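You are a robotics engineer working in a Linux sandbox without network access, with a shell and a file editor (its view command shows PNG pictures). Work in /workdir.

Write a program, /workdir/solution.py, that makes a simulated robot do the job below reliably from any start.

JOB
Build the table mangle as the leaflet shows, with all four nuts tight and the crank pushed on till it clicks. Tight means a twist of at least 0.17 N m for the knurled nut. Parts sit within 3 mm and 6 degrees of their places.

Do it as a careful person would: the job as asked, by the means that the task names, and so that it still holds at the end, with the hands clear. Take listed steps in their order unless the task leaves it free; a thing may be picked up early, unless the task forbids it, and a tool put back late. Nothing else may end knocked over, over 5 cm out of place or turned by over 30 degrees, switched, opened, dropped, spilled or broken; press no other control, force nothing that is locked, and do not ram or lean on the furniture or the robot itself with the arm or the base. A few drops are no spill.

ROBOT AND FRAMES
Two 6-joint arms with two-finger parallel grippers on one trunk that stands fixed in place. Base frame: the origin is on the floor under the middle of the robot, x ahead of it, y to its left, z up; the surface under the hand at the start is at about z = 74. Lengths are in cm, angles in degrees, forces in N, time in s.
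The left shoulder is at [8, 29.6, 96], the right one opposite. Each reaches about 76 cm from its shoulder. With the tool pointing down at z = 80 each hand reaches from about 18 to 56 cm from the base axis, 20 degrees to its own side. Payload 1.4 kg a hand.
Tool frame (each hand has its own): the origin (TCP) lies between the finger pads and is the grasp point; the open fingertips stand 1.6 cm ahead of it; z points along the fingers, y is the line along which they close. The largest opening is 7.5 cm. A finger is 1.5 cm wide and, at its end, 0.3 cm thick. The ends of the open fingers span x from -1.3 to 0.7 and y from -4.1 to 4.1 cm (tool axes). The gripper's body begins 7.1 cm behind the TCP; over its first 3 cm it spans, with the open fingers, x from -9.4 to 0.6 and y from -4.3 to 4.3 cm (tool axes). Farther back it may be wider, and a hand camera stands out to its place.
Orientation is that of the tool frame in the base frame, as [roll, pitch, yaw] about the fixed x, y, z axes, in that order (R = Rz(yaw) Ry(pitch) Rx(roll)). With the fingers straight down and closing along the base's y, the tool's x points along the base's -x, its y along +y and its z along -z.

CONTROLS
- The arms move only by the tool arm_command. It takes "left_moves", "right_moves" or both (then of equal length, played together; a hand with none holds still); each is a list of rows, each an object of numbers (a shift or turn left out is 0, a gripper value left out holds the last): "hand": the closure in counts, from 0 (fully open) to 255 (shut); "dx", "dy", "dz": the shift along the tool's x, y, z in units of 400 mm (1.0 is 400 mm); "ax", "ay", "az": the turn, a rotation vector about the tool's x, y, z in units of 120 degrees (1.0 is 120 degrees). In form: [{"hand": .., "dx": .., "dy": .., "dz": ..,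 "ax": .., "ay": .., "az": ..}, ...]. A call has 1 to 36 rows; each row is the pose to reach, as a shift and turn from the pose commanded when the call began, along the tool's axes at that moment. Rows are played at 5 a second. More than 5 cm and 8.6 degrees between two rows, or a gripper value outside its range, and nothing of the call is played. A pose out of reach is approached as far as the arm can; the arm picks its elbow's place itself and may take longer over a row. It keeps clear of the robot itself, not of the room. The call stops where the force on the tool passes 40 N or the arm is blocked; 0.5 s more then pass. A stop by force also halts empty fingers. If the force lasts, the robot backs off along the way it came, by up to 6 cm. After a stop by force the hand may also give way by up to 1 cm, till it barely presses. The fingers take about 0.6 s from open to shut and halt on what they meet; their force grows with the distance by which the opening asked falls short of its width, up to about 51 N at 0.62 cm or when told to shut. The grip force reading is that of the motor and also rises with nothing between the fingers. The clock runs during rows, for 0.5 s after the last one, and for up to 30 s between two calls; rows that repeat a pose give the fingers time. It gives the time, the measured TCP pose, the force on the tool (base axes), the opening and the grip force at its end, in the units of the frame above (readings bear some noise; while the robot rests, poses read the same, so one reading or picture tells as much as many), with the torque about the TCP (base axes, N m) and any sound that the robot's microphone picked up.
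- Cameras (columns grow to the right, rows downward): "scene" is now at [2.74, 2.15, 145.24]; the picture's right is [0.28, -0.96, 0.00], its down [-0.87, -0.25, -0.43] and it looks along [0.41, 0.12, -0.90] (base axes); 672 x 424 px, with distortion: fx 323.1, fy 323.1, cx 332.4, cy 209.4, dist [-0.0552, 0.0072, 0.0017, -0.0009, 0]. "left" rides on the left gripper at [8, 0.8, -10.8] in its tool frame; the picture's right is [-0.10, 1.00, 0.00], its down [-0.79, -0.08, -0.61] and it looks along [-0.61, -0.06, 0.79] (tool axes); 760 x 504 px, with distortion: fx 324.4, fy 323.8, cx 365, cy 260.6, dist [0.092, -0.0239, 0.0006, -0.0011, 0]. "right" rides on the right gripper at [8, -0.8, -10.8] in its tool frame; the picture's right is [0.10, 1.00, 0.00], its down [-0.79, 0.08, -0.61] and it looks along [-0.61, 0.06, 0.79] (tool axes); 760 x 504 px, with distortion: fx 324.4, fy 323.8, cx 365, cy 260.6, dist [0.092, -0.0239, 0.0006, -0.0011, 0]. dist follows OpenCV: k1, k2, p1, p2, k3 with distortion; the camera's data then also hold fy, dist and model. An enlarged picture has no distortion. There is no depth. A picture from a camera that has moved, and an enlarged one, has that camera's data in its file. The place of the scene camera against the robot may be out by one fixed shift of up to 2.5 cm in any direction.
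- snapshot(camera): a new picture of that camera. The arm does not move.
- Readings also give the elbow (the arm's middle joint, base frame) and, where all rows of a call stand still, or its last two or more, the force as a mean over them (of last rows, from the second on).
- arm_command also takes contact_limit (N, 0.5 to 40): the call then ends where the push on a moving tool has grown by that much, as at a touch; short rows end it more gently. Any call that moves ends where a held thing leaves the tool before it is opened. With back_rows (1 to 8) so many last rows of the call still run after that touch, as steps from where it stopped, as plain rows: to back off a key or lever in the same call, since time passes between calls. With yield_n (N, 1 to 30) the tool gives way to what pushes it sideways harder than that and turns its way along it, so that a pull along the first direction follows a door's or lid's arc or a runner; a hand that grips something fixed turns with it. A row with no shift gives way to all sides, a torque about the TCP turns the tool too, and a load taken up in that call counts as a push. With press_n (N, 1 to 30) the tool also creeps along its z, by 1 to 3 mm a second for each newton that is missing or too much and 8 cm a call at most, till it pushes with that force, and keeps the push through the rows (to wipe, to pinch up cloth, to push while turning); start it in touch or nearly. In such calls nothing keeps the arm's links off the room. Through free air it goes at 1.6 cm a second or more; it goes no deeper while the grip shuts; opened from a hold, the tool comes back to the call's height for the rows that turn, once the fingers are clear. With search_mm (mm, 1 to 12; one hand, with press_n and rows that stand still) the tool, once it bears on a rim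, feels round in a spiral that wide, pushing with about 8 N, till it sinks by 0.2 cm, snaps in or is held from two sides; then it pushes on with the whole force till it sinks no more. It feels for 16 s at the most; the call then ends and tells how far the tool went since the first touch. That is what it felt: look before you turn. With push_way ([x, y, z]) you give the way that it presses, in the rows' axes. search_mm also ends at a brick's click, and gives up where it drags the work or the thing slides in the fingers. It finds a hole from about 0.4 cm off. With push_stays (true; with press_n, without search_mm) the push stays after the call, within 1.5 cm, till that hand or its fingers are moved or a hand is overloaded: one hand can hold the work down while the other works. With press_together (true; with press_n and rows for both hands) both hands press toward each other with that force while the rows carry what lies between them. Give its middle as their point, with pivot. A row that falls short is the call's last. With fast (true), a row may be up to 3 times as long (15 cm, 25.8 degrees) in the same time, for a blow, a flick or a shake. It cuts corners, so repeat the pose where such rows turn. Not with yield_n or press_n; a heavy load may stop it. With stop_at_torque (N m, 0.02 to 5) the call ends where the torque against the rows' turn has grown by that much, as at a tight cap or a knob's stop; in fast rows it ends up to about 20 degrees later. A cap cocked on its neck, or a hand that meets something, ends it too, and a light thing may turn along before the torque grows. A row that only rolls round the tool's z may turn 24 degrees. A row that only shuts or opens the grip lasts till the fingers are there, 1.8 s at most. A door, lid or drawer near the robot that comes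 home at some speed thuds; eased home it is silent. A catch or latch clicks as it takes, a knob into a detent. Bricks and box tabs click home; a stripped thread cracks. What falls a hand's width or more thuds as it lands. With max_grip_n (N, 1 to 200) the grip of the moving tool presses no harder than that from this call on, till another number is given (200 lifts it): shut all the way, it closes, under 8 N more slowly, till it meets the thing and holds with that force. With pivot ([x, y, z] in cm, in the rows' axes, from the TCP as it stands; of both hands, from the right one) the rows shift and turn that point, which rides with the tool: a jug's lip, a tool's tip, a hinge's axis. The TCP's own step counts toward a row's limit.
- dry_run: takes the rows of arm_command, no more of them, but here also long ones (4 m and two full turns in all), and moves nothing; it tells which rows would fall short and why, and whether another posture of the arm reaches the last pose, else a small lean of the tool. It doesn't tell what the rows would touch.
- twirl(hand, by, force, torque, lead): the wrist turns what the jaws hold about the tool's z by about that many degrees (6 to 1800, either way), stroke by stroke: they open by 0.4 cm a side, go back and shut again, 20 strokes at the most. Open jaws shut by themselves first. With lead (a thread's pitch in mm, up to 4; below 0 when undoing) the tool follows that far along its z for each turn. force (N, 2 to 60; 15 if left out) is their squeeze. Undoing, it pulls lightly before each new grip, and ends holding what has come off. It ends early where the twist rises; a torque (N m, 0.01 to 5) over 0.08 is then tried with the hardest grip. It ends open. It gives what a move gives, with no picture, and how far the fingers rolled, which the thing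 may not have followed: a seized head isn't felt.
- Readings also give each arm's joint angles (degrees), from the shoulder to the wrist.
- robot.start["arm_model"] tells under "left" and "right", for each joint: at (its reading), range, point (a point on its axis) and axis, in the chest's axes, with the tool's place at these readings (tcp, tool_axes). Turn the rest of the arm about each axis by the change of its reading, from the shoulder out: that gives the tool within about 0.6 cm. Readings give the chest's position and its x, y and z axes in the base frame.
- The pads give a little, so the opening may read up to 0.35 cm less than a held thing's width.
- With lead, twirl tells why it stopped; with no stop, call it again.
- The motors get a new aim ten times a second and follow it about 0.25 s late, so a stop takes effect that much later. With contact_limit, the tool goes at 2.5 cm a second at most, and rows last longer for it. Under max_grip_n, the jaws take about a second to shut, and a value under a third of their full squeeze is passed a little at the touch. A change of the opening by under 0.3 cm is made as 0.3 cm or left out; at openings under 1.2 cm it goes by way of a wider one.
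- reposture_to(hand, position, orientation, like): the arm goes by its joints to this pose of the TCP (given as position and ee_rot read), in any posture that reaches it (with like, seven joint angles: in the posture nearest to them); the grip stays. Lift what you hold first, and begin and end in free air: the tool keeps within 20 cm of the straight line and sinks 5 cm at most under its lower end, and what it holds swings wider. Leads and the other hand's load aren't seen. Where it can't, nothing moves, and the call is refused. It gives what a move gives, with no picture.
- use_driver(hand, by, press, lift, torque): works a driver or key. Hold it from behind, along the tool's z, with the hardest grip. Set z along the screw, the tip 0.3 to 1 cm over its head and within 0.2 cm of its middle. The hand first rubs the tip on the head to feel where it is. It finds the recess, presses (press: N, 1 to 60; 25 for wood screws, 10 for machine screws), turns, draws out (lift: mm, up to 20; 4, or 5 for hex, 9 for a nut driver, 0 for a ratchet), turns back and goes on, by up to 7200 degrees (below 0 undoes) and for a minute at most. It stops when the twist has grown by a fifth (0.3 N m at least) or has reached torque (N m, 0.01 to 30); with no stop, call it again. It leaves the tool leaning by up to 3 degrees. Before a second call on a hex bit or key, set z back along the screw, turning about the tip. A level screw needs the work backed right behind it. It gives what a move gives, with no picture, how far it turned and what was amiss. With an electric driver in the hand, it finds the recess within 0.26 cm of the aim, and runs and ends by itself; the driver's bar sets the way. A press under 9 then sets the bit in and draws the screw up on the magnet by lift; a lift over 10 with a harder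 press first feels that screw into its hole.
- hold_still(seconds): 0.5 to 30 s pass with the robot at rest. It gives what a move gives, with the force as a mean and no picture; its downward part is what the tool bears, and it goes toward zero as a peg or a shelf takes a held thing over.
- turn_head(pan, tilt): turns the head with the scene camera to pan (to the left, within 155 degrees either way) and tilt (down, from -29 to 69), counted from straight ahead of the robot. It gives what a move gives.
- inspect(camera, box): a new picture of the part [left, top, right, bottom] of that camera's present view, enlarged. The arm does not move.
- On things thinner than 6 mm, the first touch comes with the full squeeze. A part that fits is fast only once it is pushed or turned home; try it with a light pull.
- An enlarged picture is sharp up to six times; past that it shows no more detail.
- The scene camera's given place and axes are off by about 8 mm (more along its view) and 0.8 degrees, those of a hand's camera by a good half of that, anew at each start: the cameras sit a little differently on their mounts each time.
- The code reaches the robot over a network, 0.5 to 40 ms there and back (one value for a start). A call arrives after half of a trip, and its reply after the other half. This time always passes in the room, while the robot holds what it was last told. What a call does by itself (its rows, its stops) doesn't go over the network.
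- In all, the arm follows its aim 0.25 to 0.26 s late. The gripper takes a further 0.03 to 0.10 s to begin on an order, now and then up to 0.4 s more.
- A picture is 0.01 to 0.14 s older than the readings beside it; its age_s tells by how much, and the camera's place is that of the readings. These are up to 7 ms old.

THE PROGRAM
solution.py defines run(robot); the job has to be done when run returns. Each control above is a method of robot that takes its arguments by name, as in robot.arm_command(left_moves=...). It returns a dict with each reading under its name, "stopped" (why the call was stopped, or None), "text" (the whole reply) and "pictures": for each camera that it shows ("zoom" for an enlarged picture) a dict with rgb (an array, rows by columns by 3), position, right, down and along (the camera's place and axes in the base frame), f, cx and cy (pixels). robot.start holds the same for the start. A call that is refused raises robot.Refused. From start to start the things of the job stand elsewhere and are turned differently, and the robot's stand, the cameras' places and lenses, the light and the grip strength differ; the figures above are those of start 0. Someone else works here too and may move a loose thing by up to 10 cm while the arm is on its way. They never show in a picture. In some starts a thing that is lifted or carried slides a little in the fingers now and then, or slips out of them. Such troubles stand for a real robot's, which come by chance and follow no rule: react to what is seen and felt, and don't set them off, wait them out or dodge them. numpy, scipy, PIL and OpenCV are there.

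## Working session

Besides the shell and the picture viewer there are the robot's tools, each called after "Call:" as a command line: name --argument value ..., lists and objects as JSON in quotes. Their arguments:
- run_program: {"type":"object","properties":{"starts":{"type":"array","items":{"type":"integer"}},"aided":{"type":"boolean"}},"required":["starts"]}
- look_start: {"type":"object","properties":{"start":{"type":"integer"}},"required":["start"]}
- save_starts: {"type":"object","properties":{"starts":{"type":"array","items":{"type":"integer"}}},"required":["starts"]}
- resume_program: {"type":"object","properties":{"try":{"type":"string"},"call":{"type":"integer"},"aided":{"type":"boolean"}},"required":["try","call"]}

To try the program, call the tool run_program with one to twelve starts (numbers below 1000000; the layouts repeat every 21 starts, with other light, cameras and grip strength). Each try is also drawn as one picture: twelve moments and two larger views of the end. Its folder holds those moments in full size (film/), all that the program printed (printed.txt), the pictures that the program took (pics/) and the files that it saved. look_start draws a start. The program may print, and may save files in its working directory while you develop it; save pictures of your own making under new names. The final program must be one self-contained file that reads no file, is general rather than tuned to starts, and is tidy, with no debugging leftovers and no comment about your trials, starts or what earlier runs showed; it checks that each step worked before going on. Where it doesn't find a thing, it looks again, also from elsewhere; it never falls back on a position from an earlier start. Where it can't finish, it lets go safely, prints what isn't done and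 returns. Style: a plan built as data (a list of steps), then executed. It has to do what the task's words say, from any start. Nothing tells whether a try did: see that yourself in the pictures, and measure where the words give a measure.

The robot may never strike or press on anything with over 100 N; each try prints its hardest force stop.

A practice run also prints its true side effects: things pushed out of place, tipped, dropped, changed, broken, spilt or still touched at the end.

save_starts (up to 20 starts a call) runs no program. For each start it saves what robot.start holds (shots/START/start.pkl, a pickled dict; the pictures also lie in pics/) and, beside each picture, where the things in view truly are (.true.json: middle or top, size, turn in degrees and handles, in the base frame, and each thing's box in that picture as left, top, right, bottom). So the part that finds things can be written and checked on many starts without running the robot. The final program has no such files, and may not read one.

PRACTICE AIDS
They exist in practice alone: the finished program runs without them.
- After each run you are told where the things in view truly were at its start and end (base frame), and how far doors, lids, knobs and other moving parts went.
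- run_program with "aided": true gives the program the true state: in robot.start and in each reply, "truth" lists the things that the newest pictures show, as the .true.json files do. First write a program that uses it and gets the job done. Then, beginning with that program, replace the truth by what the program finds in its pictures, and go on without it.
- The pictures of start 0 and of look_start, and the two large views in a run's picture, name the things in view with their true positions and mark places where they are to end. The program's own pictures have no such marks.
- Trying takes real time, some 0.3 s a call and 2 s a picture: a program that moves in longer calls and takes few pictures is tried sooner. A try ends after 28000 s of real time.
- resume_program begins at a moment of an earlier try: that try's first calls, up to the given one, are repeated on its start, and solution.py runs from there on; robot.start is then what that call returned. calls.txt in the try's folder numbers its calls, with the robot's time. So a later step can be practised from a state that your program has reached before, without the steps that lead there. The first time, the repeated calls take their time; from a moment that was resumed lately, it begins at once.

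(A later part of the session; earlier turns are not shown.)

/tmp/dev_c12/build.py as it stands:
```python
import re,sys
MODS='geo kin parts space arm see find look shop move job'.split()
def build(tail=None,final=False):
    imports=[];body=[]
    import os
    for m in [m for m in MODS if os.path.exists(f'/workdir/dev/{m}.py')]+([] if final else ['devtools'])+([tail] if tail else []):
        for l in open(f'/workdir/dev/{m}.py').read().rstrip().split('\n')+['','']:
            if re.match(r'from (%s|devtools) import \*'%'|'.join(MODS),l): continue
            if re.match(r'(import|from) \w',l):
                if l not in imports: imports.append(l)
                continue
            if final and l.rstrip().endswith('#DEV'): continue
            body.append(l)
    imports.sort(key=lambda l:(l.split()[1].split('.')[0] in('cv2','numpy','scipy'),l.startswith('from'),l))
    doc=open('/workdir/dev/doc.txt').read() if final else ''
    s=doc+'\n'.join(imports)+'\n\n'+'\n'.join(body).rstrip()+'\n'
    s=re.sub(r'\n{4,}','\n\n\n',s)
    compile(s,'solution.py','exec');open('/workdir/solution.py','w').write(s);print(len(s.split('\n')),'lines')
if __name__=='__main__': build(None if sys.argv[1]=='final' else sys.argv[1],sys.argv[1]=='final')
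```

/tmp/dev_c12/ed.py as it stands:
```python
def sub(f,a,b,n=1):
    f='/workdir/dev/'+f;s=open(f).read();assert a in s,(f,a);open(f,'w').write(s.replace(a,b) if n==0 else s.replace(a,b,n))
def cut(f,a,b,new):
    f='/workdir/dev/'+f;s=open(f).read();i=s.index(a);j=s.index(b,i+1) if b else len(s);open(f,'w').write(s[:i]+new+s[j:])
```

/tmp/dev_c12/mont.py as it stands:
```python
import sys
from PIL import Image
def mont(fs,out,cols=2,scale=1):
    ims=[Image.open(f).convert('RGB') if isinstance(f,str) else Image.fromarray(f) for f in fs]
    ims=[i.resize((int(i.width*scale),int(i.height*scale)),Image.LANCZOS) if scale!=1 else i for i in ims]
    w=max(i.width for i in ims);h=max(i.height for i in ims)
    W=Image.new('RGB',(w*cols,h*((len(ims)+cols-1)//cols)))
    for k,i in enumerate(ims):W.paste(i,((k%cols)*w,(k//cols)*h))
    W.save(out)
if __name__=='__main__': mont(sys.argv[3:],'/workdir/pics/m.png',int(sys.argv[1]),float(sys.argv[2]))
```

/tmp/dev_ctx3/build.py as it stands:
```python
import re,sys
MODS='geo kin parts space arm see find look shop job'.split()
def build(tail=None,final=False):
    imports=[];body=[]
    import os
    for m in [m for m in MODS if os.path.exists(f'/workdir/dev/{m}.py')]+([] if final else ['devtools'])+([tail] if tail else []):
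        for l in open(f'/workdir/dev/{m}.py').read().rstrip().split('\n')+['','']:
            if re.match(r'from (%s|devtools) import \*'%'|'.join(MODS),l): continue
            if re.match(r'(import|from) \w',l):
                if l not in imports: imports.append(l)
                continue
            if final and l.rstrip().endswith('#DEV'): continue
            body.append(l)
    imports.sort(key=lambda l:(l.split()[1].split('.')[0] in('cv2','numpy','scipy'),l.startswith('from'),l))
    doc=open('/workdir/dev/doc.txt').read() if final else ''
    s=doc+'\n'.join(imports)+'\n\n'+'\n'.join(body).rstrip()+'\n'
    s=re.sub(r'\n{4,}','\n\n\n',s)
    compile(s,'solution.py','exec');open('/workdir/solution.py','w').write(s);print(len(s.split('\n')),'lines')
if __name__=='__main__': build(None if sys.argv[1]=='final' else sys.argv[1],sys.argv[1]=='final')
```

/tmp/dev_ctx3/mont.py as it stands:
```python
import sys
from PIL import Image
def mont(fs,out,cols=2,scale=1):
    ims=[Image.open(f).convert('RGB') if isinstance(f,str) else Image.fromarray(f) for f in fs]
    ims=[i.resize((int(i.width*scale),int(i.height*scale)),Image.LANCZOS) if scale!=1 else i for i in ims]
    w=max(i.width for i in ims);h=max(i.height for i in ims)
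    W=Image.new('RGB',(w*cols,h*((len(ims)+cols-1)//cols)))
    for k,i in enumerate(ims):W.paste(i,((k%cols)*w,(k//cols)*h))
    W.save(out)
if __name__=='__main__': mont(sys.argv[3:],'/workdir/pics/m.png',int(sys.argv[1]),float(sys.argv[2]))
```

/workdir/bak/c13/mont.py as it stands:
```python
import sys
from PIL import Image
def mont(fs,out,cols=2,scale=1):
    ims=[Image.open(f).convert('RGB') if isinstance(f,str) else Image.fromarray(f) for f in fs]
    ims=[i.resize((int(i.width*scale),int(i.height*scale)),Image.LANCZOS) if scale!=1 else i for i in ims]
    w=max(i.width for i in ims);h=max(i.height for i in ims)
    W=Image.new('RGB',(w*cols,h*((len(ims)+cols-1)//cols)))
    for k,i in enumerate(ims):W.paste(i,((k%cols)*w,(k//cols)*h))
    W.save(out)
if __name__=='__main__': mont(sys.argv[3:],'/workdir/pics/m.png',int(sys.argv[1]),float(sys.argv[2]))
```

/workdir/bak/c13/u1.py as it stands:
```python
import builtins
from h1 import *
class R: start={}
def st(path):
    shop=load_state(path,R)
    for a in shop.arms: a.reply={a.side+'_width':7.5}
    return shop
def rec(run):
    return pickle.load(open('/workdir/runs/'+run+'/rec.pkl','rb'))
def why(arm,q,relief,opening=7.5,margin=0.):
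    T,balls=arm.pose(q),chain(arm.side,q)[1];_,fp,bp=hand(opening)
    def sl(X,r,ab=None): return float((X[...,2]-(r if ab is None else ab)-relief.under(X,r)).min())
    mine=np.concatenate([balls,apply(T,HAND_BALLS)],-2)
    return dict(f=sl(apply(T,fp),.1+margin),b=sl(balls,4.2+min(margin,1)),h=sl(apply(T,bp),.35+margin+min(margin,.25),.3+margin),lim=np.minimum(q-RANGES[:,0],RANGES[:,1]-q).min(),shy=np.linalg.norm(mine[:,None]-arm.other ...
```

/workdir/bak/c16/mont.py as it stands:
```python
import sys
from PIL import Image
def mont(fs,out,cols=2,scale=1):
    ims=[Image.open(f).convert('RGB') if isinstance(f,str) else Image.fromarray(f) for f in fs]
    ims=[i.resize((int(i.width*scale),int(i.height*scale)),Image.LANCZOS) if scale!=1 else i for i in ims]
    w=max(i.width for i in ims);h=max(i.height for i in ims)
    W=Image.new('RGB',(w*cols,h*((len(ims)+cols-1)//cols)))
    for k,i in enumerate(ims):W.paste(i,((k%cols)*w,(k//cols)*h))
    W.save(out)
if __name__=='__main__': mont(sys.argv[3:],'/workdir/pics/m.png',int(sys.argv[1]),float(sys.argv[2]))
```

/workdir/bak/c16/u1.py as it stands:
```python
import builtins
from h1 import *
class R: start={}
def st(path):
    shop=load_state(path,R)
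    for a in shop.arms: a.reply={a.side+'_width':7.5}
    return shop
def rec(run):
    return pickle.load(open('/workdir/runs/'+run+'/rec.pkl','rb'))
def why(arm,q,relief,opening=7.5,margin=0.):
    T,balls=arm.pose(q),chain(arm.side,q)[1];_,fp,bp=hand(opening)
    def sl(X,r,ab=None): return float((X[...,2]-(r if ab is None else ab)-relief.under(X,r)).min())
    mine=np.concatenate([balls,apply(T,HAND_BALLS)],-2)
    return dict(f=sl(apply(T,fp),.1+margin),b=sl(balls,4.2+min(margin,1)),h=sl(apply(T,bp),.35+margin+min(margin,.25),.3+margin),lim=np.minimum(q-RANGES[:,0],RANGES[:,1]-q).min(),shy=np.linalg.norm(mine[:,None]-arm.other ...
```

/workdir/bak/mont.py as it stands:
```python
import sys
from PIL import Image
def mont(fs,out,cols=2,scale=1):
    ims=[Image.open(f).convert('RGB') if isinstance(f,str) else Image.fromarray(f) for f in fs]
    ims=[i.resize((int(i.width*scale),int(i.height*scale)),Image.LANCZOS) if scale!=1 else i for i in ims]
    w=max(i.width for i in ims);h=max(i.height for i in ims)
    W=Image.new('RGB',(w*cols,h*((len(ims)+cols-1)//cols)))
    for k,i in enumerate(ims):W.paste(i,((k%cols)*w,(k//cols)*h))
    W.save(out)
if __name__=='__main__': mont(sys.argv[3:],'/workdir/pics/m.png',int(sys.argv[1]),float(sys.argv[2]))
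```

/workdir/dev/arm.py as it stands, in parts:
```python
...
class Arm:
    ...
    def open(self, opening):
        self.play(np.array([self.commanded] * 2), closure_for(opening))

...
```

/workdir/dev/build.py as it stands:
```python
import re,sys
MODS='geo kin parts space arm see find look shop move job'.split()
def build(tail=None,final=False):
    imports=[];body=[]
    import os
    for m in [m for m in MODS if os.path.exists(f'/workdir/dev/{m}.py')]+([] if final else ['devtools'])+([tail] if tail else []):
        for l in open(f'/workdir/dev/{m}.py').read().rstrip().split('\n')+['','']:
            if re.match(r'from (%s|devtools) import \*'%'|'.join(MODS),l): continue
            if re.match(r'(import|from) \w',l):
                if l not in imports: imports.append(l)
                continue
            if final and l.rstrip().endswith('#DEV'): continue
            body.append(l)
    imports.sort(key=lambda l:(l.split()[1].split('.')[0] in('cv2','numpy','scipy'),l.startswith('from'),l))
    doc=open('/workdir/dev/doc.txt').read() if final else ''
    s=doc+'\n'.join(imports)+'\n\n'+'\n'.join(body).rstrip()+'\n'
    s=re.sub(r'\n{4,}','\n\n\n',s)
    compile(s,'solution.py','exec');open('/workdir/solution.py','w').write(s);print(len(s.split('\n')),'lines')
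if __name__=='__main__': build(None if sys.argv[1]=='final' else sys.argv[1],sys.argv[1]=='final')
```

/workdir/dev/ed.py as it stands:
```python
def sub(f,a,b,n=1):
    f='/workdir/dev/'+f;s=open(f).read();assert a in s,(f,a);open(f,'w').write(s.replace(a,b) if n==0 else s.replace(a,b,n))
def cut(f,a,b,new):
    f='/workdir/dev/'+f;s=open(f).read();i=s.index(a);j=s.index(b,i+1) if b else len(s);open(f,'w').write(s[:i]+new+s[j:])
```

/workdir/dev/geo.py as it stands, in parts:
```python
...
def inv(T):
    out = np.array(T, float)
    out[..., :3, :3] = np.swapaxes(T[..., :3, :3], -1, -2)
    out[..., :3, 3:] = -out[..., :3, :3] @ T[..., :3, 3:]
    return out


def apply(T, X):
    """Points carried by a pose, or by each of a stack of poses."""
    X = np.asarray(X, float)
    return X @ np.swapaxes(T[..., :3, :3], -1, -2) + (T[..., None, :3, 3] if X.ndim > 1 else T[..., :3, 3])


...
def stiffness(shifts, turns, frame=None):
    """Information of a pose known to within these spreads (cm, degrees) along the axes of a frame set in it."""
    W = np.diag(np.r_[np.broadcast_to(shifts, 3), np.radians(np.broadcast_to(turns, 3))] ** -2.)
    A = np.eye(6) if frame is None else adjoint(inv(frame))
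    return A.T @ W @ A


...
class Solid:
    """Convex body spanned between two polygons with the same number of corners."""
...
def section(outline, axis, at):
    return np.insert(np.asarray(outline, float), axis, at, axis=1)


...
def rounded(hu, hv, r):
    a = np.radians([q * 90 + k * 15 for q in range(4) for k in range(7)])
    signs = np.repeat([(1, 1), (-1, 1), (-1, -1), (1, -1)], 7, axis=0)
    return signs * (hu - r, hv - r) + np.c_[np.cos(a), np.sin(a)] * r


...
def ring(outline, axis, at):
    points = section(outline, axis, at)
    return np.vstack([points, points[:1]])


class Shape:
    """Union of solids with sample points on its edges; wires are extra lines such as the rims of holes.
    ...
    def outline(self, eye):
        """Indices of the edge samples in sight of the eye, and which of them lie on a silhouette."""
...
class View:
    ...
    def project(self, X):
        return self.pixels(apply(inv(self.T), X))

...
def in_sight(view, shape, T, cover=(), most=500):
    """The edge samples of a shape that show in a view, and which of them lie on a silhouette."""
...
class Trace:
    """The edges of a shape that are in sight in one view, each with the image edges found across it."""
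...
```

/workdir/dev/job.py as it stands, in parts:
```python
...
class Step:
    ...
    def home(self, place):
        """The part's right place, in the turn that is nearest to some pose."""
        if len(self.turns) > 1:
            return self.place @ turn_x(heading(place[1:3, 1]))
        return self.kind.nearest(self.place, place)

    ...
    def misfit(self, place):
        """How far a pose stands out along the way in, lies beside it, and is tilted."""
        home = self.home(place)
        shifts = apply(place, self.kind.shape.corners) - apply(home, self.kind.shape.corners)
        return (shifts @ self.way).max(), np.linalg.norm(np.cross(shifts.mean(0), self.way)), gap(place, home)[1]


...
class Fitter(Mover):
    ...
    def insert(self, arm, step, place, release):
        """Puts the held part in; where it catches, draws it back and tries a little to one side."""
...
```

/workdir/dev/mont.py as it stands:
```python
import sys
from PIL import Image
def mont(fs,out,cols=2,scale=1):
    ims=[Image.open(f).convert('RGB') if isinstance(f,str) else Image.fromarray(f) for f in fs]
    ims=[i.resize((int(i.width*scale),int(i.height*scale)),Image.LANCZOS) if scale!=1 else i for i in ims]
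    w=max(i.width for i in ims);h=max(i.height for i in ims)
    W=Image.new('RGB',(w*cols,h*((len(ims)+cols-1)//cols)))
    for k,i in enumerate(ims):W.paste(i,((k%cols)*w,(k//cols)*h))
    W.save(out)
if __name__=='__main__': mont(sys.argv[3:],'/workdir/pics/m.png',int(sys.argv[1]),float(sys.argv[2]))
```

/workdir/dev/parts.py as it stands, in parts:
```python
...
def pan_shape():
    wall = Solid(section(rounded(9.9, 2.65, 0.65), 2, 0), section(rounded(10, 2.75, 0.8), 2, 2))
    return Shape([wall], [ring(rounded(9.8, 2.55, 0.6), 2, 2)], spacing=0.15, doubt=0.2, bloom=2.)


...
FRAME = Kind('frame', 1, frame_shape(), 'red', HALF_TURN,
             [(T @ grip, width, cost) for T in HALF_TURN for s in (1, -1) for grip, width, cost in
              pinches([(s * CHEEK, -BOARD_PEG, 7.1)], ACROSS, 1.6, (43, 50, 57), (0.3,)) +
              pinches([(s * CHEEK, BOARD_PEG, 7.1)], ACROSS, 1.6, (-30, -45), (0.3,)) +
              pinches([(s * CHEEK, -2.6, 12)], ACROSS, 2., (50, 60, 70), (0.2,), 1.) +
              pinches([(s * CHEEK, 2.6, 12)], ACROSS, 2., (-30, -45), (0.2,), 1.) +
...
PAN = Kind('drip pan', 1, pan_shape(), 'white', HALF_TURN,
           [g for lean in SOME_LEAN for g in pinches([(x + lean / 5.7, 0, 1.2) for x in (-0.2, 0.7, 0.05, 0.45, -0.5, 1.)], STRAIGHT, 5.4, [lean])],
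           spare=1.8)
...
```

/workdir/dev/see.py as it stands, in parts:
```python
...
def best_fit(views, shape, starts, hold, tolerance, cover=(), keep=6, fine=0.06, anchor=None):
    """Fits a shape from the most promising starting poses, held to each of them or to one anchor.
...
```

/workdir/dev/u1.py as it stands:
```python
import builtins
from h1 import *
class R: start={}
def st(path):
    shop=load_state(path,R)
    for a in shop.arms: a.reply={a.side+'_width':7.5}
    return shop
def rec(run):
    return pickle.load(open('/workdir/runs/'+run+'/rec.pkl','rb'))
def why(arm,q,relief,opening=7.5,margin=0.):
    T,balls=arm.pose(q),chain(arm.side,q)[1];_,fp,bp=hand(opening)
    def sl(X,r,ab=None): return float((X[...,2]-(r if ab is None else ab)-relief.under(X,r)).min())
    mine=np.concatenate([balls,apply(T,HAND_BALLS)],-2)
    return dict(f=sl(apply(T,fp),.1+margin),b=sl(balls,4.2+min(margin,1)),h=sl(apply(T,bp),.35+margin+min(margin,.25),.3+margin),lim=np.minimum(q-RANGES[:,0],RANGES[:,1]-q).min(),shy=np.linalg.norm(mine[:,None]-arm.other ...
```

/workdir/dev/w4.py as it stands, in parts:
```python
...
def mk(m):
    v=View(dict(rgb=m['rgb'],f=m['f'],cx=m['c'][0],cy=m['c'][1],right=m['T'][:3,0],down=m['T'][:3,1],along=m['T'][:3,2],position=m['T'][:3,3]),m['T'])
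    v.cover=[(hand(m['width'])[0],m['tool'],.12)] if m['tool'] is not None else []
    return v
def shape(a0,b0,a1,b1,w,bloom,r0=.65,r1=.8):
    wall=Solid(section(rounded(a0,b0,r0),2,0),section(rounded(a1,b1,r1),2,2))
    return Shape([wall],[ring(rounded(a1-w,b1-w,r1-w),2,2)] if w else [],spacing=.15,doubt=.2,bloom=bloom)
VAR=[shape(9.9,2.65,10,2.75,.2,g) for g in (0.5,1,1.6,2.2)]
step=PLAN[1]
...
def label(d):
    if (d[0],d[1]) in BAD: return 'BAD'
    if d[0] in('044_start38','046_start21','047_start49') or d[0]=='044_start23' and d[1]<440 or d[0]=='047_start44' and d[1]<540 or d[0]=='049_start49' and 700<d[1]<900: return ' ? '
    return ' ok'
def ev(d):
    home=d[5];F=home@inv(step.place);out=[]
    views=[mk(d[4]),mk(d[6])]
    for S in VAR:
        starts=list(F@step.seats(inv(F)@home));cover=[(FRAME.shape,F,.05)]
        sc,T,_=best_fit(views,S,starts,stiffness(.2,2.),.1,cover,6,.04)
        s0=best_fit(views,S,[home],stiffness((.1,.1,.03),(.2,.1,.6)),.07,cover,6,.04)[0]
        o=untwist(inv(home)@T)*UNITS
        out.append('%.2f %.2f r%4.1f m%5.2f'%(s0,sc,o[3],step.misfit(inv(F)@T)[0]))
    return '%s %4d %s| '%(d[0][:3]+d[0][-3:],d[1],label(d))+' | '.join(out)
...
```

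```bash
cd /workdir; W=150 ./L 050_start49 0 9999 ' (sided|room|rest|side|missing|small|rock) '
```

```text
c343 STEP 1 fit drip pan
c343 legs drip pan 1 .60 left leans -.01 0 [32.48 58.15 75.00] [35.04 13.20 75.40]
c346 refine drip pan .62 [-.08 -.11 -.08] .08 #1
c346 confirm drip pan .79 1.00
c349 refine drip pan .50 [-.04 .13 -.04] .23 #2
c351 gripped drip pan 5.45 57.70 [.08 -.01 -.08 .12 .35 -.09]
c358 held drip pan .66 [-.09 0 .52 0 -.49 .04] #3
c359 frame .68 [-.01 -.08 -.02 .21 .13 .44] merits [131.16 131.21 131.00 130.10 131.30] #4
c359 held drip pan .67 [0 -.01 .60 .03 -.40 .05] #6
c359 frame .68 [0 0 0 .03 .02 .03] merits [130.79] #7
c359   ERR drip pan [.21 .09 -.07] tilt .39 [0]
c359 align drip pan 7.80 .64 [-.07 .05 7.33 -.28 .23 -.33] 
c364 held drip pan .68 [.02 -.01 .61 .02 -.14 .05] #9
c365 frame .75 [-.09 -.06 -.03 -.07 -.01 -.12] merits [138.07 138.26 138.35 138.80 138.27] #10
c365 held drip pan .70 [.05 -.01 .60 .09 -.32 .07] #12
c365 frame .75 [-.01 0 0 .03 .02 -.01] merits [139.85] #13
c365   ERR drip pan [.08 .05 -.02] tilt .38 [0]
c365 align drip pan 1.76 .11 [.07 .05 1.98 .09 .08 .18] 
c368 held drip pan .70 [.06 0 .59 .07 -.18 .07] #15
c369 frame .74 [0 -.01 .01 0 -.04 -.01] merits [136.25] #16
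c369   ERR drip pan [.12 .04 -.05] tilt .41 [0]
c369 align drip pan .91 .05 [-.02 .03 .95 .10 .17 .17] 
c381 rocked [.16 -.08 -.10 -.11 -.20 -.09] [2.10 1.60 5.40]
c382 held drip pan .69 [.03 0 .58 .11 -.17 .03] #18
c383 frame .77 [-.01 0 -.02 -.01 .03 -.03] merits [139.84] #19
c383   ERR drip pan [.09 .08 -.02] tilt .23 [0]
c383 in? [.11 -.06 -.02 .02 -.06 .02]
c391 frame .70 [.12 .04 .06 -.07 -.04 .05] merits [145.03 145.00 132.48 145.05 145.05] #21
c391 pan .54 .56 [.01 -.08 .29 -.80 1.54 -.75]
c391 fitted drip pan .56 [.05 -.04 0 .01 0 -.06] #23
c391 verify .56 (0 .07 .06)
c392   TRUE drip pan [.02 -.14 2.40] 0 tilt 0 [1.40 3.40]
c393 STATE 1 t=817 real=125
c393 END real=125
```

```bash
cd /workdir/dev; ls ../runs/050_start49/pics/*zoom.png | tail -5; rm -f ../pics/m.png; python3 mont.py 2 1 $(ls ../runs/050_start49/pics/*zoom.png | tail -4 | head -2) ../runs/050_start49/dbg/023.jpg ../runs/050_start49/dbg/022.jpg
```

```text
../runs/050_start49/pics/427_zoom.png
../runs/050_start49/pics/432_zoom.png
../runs/050_start49/pics/433_zoom.png
../runs/050_start49/pics/434_zoom.png
../runs/050_start49/pics/435_zoom.png
```

View /workdir/pics/m.png

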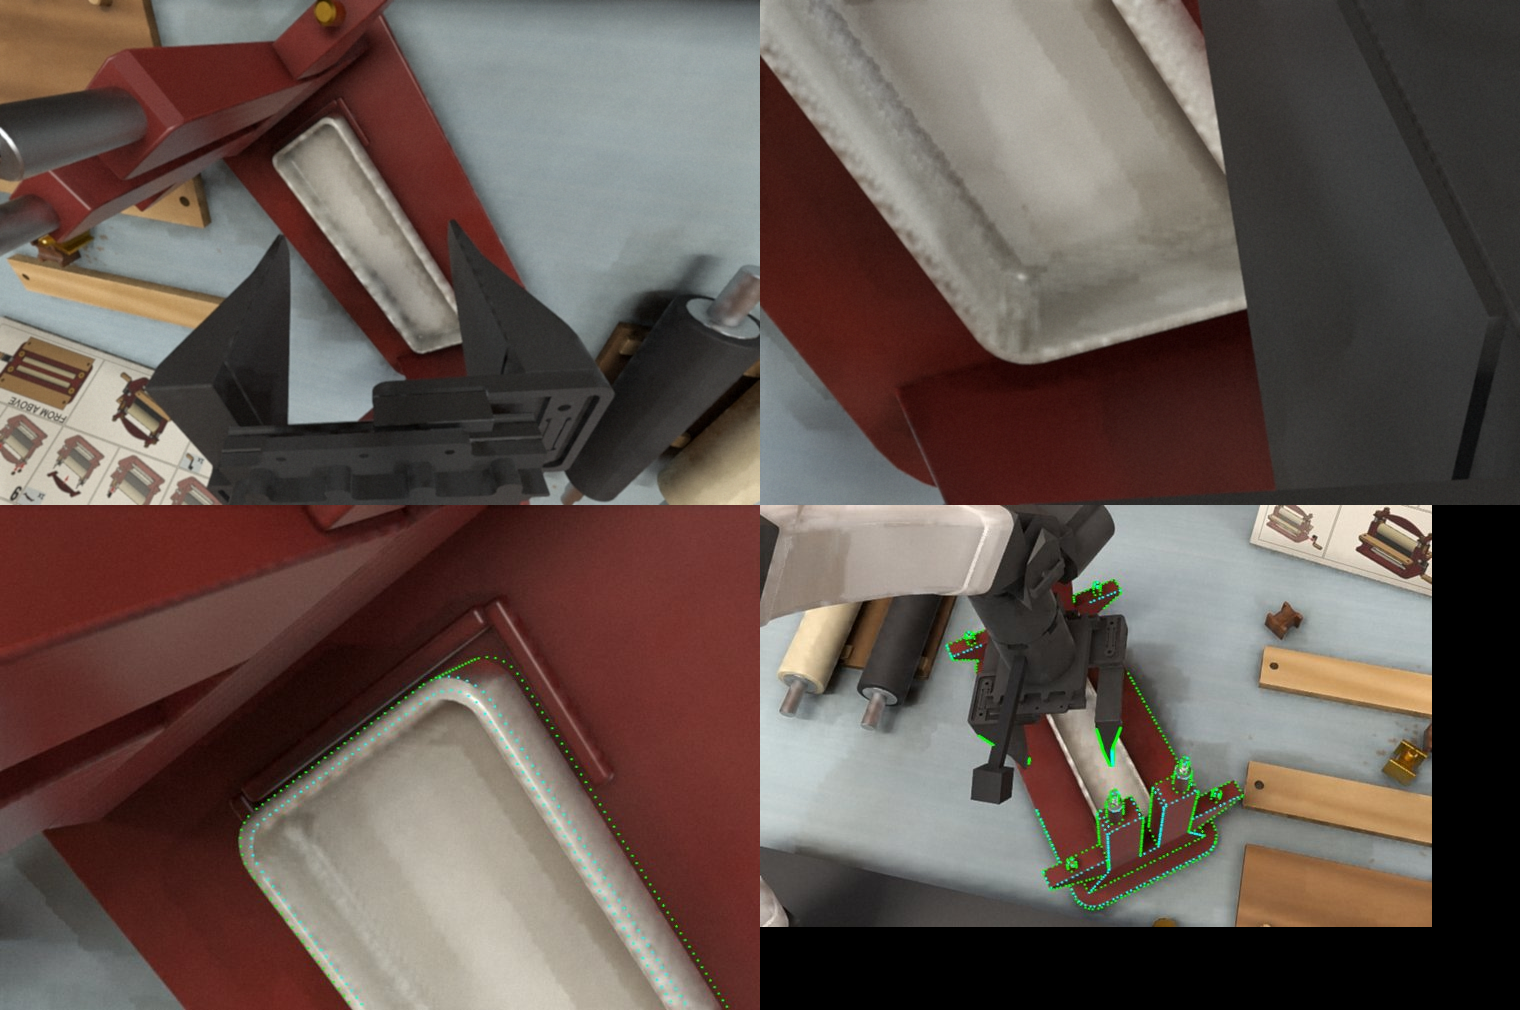

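```bash
cd /workdir/dev; export PYTHONPATH=.:$PYTHONPATH; cat > w5.py <<'E'
from w4 import *
good=[d for d in data if label(d)==' ok']
res=[]
S=PAN.shape
zs=S.points[:,2]
rows=[]
for d in good:
    v=mk(d[4]);home=d[5];F=home@inv(step.place);cover=[(FRAME.shape,F,.05)]
    T=best_fit([v,mk(d[6])],S,[home],stiffness((.1,.1,.03),(.2,.1,.6)),.07,cover,6,.04)[1]
    idx,con=in_sight(v,S,T,cover,900);t=Trace(v,S,T,.45,(idx,con))
    P=S.points[idx];eye=apply(inv(T),v.T[:3,3])
    k=(P[:,2]<.1)&(np.abs(P[:,0])<9)
    if k.sum()>20:
        out=(v.project(apply(T,P*(1,1+.1/2.65,1)))-t.uv);sg=(out*t.normal).sum(1)/.1
        best=np.take_along_axis(t.found,np.argmax(t.strength,1)[:,None],1)[:,0]
        r=(best/sg)[k];print(d[0],d[1],eye,k.sum(),np.percentile(r,[20,50,80]),t.strength.max(1)[k].mean().round(2))
E
python3 w5.py
```

```text
(no output)
```

```bash
cd /workdir/dev; export PYTHONPATH=.:$PYTHONPATH; cat w5.py | head -5; python3 - <<'E'
from u1 import *
S=PAN.shape
print(len(S.points),(S.points[:,2]<.1).sum(),S.lo,S.hi)
idx,con=S.outline(np.array([-9.,10,22]));P=S.points[idx];print(len(P),(P[:,2]<.1).sum())
E
```

```text
from w4 import *
good=[d for d in data if label(d)==' ok']
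res=[]
S=PAN.shape
zs=S.points[:,2]
1344 354 [-10.    -2.75   0.  ] [10.    2.75  2.  ]
810 132
```

```bash
cd /workdir/dev; export PYTHONPATH=.:$PYTHONPATH; sed -i 's/idx,con=in_sight(v,S,T,cover,900)/idx,con=in_sight(v,S,T,[(FRAME.shape,F,-.05)],900)/' w5.py; python3 w5.py; sed -n '/^class Solid/,/^class Shape/p' geo.py | head -50
```

```text
046_start35 385 [-5.07 12.93 20.18] 103 [-0.19 -0.17 -0.14] 0.94
046_start35 389 [ 1.75 11.07 16.42] 119 [-0.19 -0.17 -0.16] 0.93
046_start35 444 [-9.31 13.5  21.18] 119 [-0.25 -0.23 -0.23] 0.92
046_start35 448 [ 2.57 10.55 17.85] 119 [-0.15 -0.13 -0.12] 0.93
046_start35 492 [-7.94 10.33 18.7 ] 119 [-0.15 -0.13 -0.11] 0.94
046_start35 496 [-3.29 12.65 19.37] 119 [-0.17 -0.16 -0.14] 0.94
046_start35 537 [-6.75 -9.75 19.29] 119 [-0.11 -0.11 -0.1 ] 0.94
046_start35 541 [-10.93  -9.69  17.77] 119 [-0.15 -0.14 -0.14] 0.94
047_start44 545 [-11.15  -8.75  21.22] 119 [-0.15 -0.14 -0.13] 0.93
049_start49 413 [-9.23 10.53 22.72] 98 [-0.17 -0.16 -0.15] 0.91
049_start49 417 [ 4.45 11.02 18.07] 119 [-0.16 -0.11 -0.1 ] 0.88
049_start49 546 [-11.55  -9.03  21.72] 119 [-0.11 -0.08 -0.06] 0.85
049_start49 550 [-10.32 -12.13  21.92] 119 [-0.17 -0.15 -0.13] 0.88
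049_start49 654 [ -5.92 -10.2   17.87] 119 [-0.17 -0.15 -0.14] 0.91
049_start49 658 [ -1.06 -10.69  17.74] 119 [-0.17 -0.16 -0.14] 0.92
049_start49 981 [-11.    -9.8   22.02] 103 [-0.18 -0.16 -0.15] 0.93
049_start49 985 [ -0.62 -13.59  19.  ] 119 [-0.22 -0.2  -0.19] 0.93
class Solid:
    """Convex body spanned between two polygons with the same number of corners."""

    def __init__(self, a, b, tag='', drawn=True):
        a, b = np.asarray(a, float), np.asarray(b, float)
        n = len(a)
        self.tag, self.drawn, self.corners = tag, drawn, np.vstack([a, b])
        a1, b1 = np.roll(a, -1, 0), np.roll(b, -1, 0)
        normals = unit(np.vstack([np.cross(b1 - a, b - a1), np.cross(a, a1).sum(0), np.cross(b, b1).sum(0)]))
        points = np.vstack([(a + a1 + b + b1) / 4, a.mean(0), b.mean(0)])
        normals *= np.sign(((points - self.corners.mean(0)) * normals).sum(1))[:, None]
        self.planes = np.c_[normals, -(self.corners @ normals.T).max(0)]
        k = np.arange(n)
        self.edges = np.vstack([np.c_[k, (k + 1) % n, k, k * 0 + n],
                                np.c_[k + n, (k + 1) % n + n, k, k * 0 + n + 1],
                                np.c_[k, k + n, k, (k - 1) % n]])

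    def moved(self, T):
        a, b = np.split(apply(T, self.corners), 2)
        return Solid(a, b, self.tag, self.drawn)


def section(outline, axis, at):
    return np.insert(np.asarray(outline, float), axis, at, axis=1)


def prism(outline, axis, lo, hi, tag='', drawn=True):
    return Solid(section(outline, axis, lo), section(outline, axis, hi), tag, drawn)


def rectangle(u0, u1, v0, v1):
    return np.array([(u0, v0), (u1, v0), (u1, v1), (u0, v1)], float)


def box(x0, x1, y0, y1, z0, z1, tag='', drawn=True):
    return prism(rectangle(x0, x1, y0, y1), 2, z0, z1, tag, drawn)


def circle(r, centre=(0, 0), n=32):
    a = np.arange(n) * 2 * np.pi / n
    return np.c_[np.cos(a), np.sin(a)] * r + centre


def rounded(hu, hv, r):
    a = np.radians([q * 90 + k * 15 for q in range(4) for k in range(7)])
    signs = np.repeat([(1, 1), (-1, 1), (-1, -1), (1, -1)], 7, axis=0)
    return signs * (hu - r, hv - r) + np.c_[np.cos(a), np.sin(a)] * r


def cone(axis, centre, r0, r1, lo, hi, tag='', n=32):
```

```bash
cd /workdir/dev; export PYTHONPATH=.:$PYTHONPATH; python3 - <<'E'
from ed import *
sub('parts.py','''    wall = Solid(section(rounded(9.9, 2.65, 0.65), 2, 0), section(rounded(10, 2.75, 0.8), 2, 2))
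    return Shape([wall], [ring(rounded(9.8, 2.55, 0.6), 2, 2)], spacing=0.15, doubt=0.2, bloom=2.)''','''    sole, knee, rim = (section(rounded(10 - d, 2.75 - d, 0.8 - d), 2, z) for d, z in ((0.4, 0), (0.12, 0.3), (0, 2)))
    solids = [Solid(knee, rim), Solid(sole, knee, drawn=False)]
    return Shape(solids, [ring(rounded(9.8, 2.55, 0.6), 2, 2)], spacing=0.15, doubt=0.2, bloom=2.)''')
s=open('w4.py').read()
s=s.replace("VAR=[shape(9.9,2.65,10,2.75,.2,g) for g in (0.5,1,1.6,2.2)]","VAR=[PAN.shape,copy.copy(PAN.shape)];VAR[1].bloom=1.3")
s=s.replace("sc,T,_=best_fit(views,S,starts,stiffness(.2,2.),.1,cover,6,.04)","sc,T,_=best_fit(views,S,starts,stiffness(.2,2.),.1,cover,6,.04)")
s=s.replace("'%.2f %.2f r%4.1f m%5.2f'%(s0,sc,o[3],step.misfit(inv(F)@T)[0])","'%.2f %.2f x%4.1f y%4.1f r%4.1f m%5.2f'%(s0,sc,o[0],o[1],o[3],step.misfit(inv(F)@T)[0])")
open('w4.py','w').write(s)
E
time OMP_NUM_THREADS=1 OPENBLAS_NUM_THREADS=1 timeout 560 python3 w4.py
```

```text
044t23  401  ? | 0.15 0.56 x 0.3 y-0.4 r-5.4 m 0.57 | 0.15 0.59 x 0.4 y-0.4 r-5.4 m 0.58
044t23  405  ? | 0.15 0.62 x-0.0 y-0.5 r-5.4 m 0.61 | 0.13 0.62 x-0.0 y-0.5 r-5.4 m 0.61
044t23  409  ? | 0.16 0.64 x 0.0 y-0.5 r-5.6 m 0.51 | 0.14 0.64 x 0.0 y-0.5 r-5.5 m 0.53
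044t38  199  ? | 0.34 0.55 x-0.2 y 0.3 r 6.2 m 0.54 | 0.36 0.56 x-0.2 y 0.3 r 6.0 m 0.54
044t38  203  ? | 0.33 0.54 x 0.1 y 0.4 r 6.0 m 0.59 | 0.35 0.54 x 0.0 y 0.4 r 6.0 m 0.61
044t38  207  ? | 0.33 0.52 x 0.1 y 0.4 r 6.0 m 0.63 | 0.34 0.52 x 0.0 y 0.4 r 6.0 m 0.66
044t38  238  ? | 0.45 0.58 x 0.0 y 0.1 r 4.0 m 0.45 | 0.47 0.63 x 0.0 y 0.1 r 3.9 m 0.44
044t38  242  ? | 0.33 0.55 x 0.1 y 0.1 r 3.9 m 0.44 | 0.37 0.53 x 0.1 y 0.1 r 3.9 m 0.43
044t38  246  ? | 0.38 0.63 x 0.1 y 0.0 r 4.4 m 0.36 | 0.42 0.63 x 0.0 y 0.0 r 4.3 m 0.38
046t21  314  ? | 0.51 0.55 x-0.0 y-0.1 r 0.1 m-0.04 | 0.54 0.55 x-0.0 y-0.1 r 0.3 m-0.01
046t21  318  ? | 0.54 0.55 x 0.1 y-0.1 r 0.5 m 0.06 | 0.53 0.55 x 0.0 y 0.0 r 0.8 m 0.23
046t21  322  ? | 0.61 0.64 x 0.1 y-0.1 r 0.4 m 0.04 | 0.61 0.63 x 0.1 y-0.0 r 0.8 m 0.10
047t44  492  ? | 0.14 0.54 x 0.7 y-0.7 r-0.5 m 0.49 | 0.13 0.54 x 0.0 y-0.5 r 0.2 m 0.54
047t44  496  ? | 0.17 0.53 x 0.4 y-0.4 r 0.8 m 0.66 | 0.17 0.54 x 0.4 y-0.4 r 1.0 m 0.66
047t44  500  ? | 0.16 0.59 x 0.4 y-0.4 r 0.0 m 0.69 | 0.15 0.61 x 0.4 y-0.4 r 0.3 m 0.66
047t49  427  ? | 0.25 0.40 x-0.6 y 0.0 r-6.4 m 0.59 | 0.24 0.42 x-0.6 y-0.0 r-6.4 m 0.61
047t49  431  ? | 0.23 0.46 x-1.0 y 0.1 r-0.5 m 0.73 | 0.23 0.47 x-1.0 y 0.1 r-0.6 m 0.90
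047t49  435  ? | 0.25 0.55 x-0.6 y 0.1 r-0.5 m 0.75 | 0.26 0.54 x-0.5 y 0.1 r-0.5 m 0.78
047t49  490  ? | 0.07 0.34 x-0.0 y 1.1 r-0.2 m 0.32 | 0.07 0.34 x-0.1 y 1.1 r-0.2 m 0.61
047t49  494  ? | 0.11 0.43 x-0.1 y 1.0 r-0.0 m 0.62 | 0.12 0.41 x-0.1 y 1.0 r-0.1 m 0.61
047t49  498  ? | 0.10 0.41 x-0.1 y 1.0 r-0.2 m 0.64 | 0.11 0.41 x-0.1 y 1.0 r-0.4 m 0.63
049t49  799  ? | 0.46 0.51 x-0.0 y-0.0 r 2.8 m 0.39 | 0.39 0.49 x 0.5 y-0.1 r 0.4 m 0.82
049t49  803  ? | 0.45 0.64 x 0.8 y-0.0 r-0.5 m 0.56 | 0.46 0.61 x 0.6 y-0.0 r-0.6 m 0.59
049t49  807  ? | 0.30 0.48 x 0.9 y 0.0 r 0.4 m 0.62 | 0.29 0.45 x 0.6 y 0.0 r 0.4 m 0.65
043t30  550  ok| 0.56 0.59 x 0.1 y-0.1 r 0.3 m 0.01 | 0.57 0.57 x 0.0 y-0.0 r 0.3 m 0.03
043t33  282  ok| 0.51 0.59 x 0.0 y-0.1 r 0.1 m-0.03 | 0.56 0.59 x-0.0 y-0.1 r 0.0 m-0.03
043t37  251  ok| 0.57 0.63 x 0.0 y-0.1 r 0.5 m-0.00 | 0.60 0.66 x 0.0 y-0.1 r 0.5 m-0.00
044t23  442  ok| 0.60 0.63 x 0.0 y-0.1 r 0.2 m-0.03 | 0.65 0.67 x 0.0 y-0.1 r 0.1 m-0.03
044t27  238  ok| 0.57 0.61 x-0.0 y-0.0 r 0.3 m-0.00 | 0.63 0.66 x-0.0 y-0.0 r 0.1 m-0.02
044t31  336  ok| 0.53 0.62 x 0.0 y-0.0 r 0.0 m 0.00 | 0.55 0.62 x-0.0 y-0.0 r-0.2 m-0.06
044t40  321  ok| 0.63 0.67 x 0.0 y-0.1 r 0.2 m-0.03 | 0.66 0.67 x 0.0 y-0.1 r 0.2 m-0.02
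045t38  208  ok| 0.60 0.65 x 0.1 y-0.0 r 0.4 m 0.00 | 0.65 0.68 x 0.1 y-0.0 r 0.3 m-0.01
046t24  314  ok| 0.59 0.63 x 0.0 y 0.0 r 0.4 m-0.00 | 0.65 0.66 x 0.0 y 0.0 r 0.3 m-0.01
046t25  207  ok| 0.58 0.60 x 0.0 y-0.1 r 3.1 m 0.25 | 0.63 0.62 x 0.0 y-0.1 r 2.7 m 0.24
046t34  789  ok| 0.48 0.54 x 0.0 y-0.1 r 0.2 m-0.03 | 0.53 0.56 x 0.0 y-0.1 r 0.1 m-0.03
046t35  381  ok| 0.58 0.59 x 0.0 y-0.1 r-0.0 m 0.01 | 0.58 0.59 x 0.0 y-0.1 r-0.0 m 0.04
046t35  385  ok| 0.48 0.52 x 0.1 y-0.1 r 0.5 m 0.03 | 0.46 0.50 x 0.1 y-0.1 r 0.5 m 0.05
046t35  389  ok| 0.44 0.47 x 0.1 y-0.1 r 0.4 m-0.01 | 0.43 0.46 x 0.1 y-0.1 r 0.2 m-0.02
046t35  440  ok| 0.54 0.56 x 0.0 y-0.0 r 0.1 m 0.04 | 0.54 0.57 x 0.0 y-0.0 r-0.0 m 0.08
046t35  444  ok| 0.68 0.70 x 0.1 y-0.1 r 0.6 m 0.08 | 0.67 0.69 x 0.1 y-0.1 r 0.2 m 0.08
046t35  448  ok| 0.45 0.50 x 0.0 y-0.0 r 0.8 m-0.00 | 0.45 0.48 x 0.0 y-0.0 r 0.7 m 0.01
046t35  488  ok| 0.51 0.54 x 0.1 y-0.1 r 0.0 m 0.05 | 0.50 0.51 x 0.0 y-0.1 r 0.1 m 0.10
046t35  492  ok| 0.49 0.53 x 0.1 y-0.1 r 0.6 m 0.02 | 0.48 0.51 x 0.1 y-0.1 r 0.5 m 0.02
046t35  496  ok| 0.47 0.51 x 0.1 y-0.1 r 0.5 m 0.02 | 0.45 0.50 x 0.1 y-0.1 r 0.5 m 0.02
046t35  533  ok| 0.55 0.56 x 0.0 y-0.1 r 0.1 m-0.02 | 0.53 0.52 x 0.0 y-0.1 r 0.2 m 0.12
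046t35  537  ok| 0.55 0.60 x 0.1 y-0.1 r-0.5 m 0.03 | 0.53 0.57 x 0.1 y-0.1 r-0.5 m 0.03
046t35  541  ok| 0.58 0.61 x 0.1 y-0.1 r-0.5 m 0.14 | 0.55 0.59 x 0.1 y-0.1 r-0.4 m 0.14
046t35  579  ok| 0.54 0.56 x 0.1 y-0.0 r-0.0 m 0.03 | 0.55 0.56 x 0.0 y-0.0 r-0.0 m 0.14
046t36  333  ok| 0.53 0.55 x-0.0 y 0.1 r 0.2 m 0.02 | 0.56 0.57 x-0.0 y 0.1 r 0.3 m 0.05
046t39  272  ok| 0.61 0.65 x 0.0 y-0.1 r 0.3 m-0.00 | 0.65 0.67 x-0.0 y-0.1 r 0.3 m 0.00
047t42  404  ok| 0.51 0.55 x 0.0 y-0.0 r 0.0 m-0.04 | 0.53 0.56 x 0.0 y-0.0 r-0.1 m-0.03
047t43  348  ok| 0.58 0.64 x-0.0 y 0.1 r 0.5 m-0.01 | 0.62 0.64 x-0.0 y 0.1 r 0.4 m-0.03
047t44  541  ok| 0.61 0.61 x-0.0 y-0.0 r 0.2 m 0.04 | 0.66 0.67 x-0.0 y-0.0 r 0.0 m 0.02
047t44  545  ok| 0.54 0.55 x 0.1 y 0.0 r-0.1 m-0.00 | 0.55 0.56 x 0.1 y-0.0 r-0.1 m 0.01
047t46  243  ok| 0.59 0.65 x-0.0 y-0.0 r 0.4 m-0.00 | 0.63 0.67 x-0.0 y-0.0 r 0.2 m-0.01
047t48  403  ok| 0.60 0.63 x-0.0 y-0.1 r 0.0 m 0.01 | 0.64 0.67 x-0.0 y-0.1 r 0.0 m 0.01
047t56  386  ok| 0.55 0.59 x 0.0 y-0.1 r 0.1 m-0.04 | 0.57 0.59 x 0.0 y-0.1 r 0.0 m 0.02
047t60  235  ok| 0.59 0.66 x 0.0 y-0.1 r 0.4 m 0.00 | 0.64 0.71 x 0.0 y-0.1 r 0.2 m-0.02
048t44  445  ok| 0.60 0.62 x 0.0 y 0.1 r-0.1 m 0.03 | 0.63 0.63 x 0.0 y 0.1 r-0.2 m 0.02
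049t49  409  ok| 0.56 0.54 x 0.0 y-0.0 r 3.0 m 0.22 | 0.55 0.53 x 0.0 y-0.0 r 3.1 m 0.28
049t49  413  ok| 0.51 0.53 x 0.1 y 0.0 r 2.4 m 0.24 | 0.51 0.53 x 0.1 y-0.0 r 0.7 m 0.23
049t49  417  ok| 0.57 0.60 x 0.0 y-0.0 r 0.5 m 0.02 | 0.56 0.58 x 0.0 y-0.0 r 0.5 m 0.04
049t49  542  ok| 0.53 0.55 x 0.0 y 0.0 r 0.0 m 0.02 | 0.53 0.53 x 0.0 y 0.0 r 0.1 m 0.06
049t49  546  ok| 0.54 0.57 x 0.1 y 0.1 r-0.9 m 0.04 | 0.54 0.57 x 0.1 y 0.1 r-0.6 m 0.04
049t49  550  ok| 0.65 0.68 x 0.1 y 0.1 r-1.0 m 0.12 | 0.63 0.67 x 0.1 y 0.1 r-0.8 m 0.09
049t49  650  ok| 0.44 0.47 x-0.0 y 0.0 r-0.0 m-0.01 | 0.45 0.47 x-0.0 y 0.0 r-0.1 m-0.00
049t49  654  ok| 0.57 0.59 x-0.0 y 0.0 r-0.7 m 0.11 | 0.54 0.59 x-0.1 y 0.0 r-0.7 m 0.12
049t49  658  ok| 0.58 0.60 x-0.0 y 0.0 r-0.6 m 0.10 | 0.55 0.59 x-0.0 y 0.0 r-0.7 m 0.11
049t49  977  ok| 0.47 0.49 x 0.0 y 0.0 r-0.0 m-0.05 | 0.50 0.51 x 0.0 y 0.1 r 0.0 m-0.02
049t49  981  ok| 0.49 0.48 x-0.1 y 0.0 r-0.2 m 0.30 | 0.49 0.50 x-0.1 y-0.0 r-2.7 m 0.26
049t49  985  ok| 0.53 0.54 x 0.0 y 0.0 r-0.5 m 0.08 | 0.53 0.54 x 0.0 y 0.0 r-0.5 m 0.10
044t22  292 BAD| 0.48 0.54 x 0.0 y 0.0 r 3.2 m 0.37 | 0.48 0.60 x 0.0 y 0.1 r 3.4 m 0.38
044t26  232 BAD| 0.55 0.68 x 0.0 y-0.0 r-3.4 m 0.31 | 0.53 0.68 x 0.0 y-0.0 r-3.4 m 0.30
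044t26  236 BAD| 0.40 0.64 x-0.0 y-0.1 r-4.9 m 0.54 | 0.44 0.67 x-0.0 y-0.0 r-4.7 m 0.53
044t28  261 BAD| 0.32 0.55 x 0.0 y 0.0 r-2.9 m 0.43 | 0.30 0.54 x 0.0 y-0.1 r-6.1 m 0.66
044t38  293 BAD| 0.30 0.65 x 0.1 y 0.5 r 0.3 m 0.45 | 0.32 0.67 x 0.1 y 0.5 r-0.0 m 0.48
046t21  365 BAD| 0.46 0.54 x 1.0 y 0.0 r 0.1 m 0.52 | 0.42 0.54 x 1.0 y 0.0 r 0.3 m 0.57
real	2m28.323s
user	4m23.294s
sys	0m0.407s
```

```bash
cd /workdir/dev; export PYTHONPATH=.:$PYTHONPATH; sed -i 's/doubt=0.2, bloom=2.)/doubt=0.2, bloom=1.6)/' parts.py; mkdir -p ../bak/c17; cp *.py ../bak/c17/; python3 build.py e11; python3 -c "
import sys;sys.path.insert(0,'/workdir');import solution;print(solution.run)"; df -h /workdir | tail -1; du -sh ../runs
```

```text
3465 lines
<function guarded.<locals>.run at 0x7fae0d3f23e0>
/dev/vda        252G   16G   66G  20% /
14G	../runs
```

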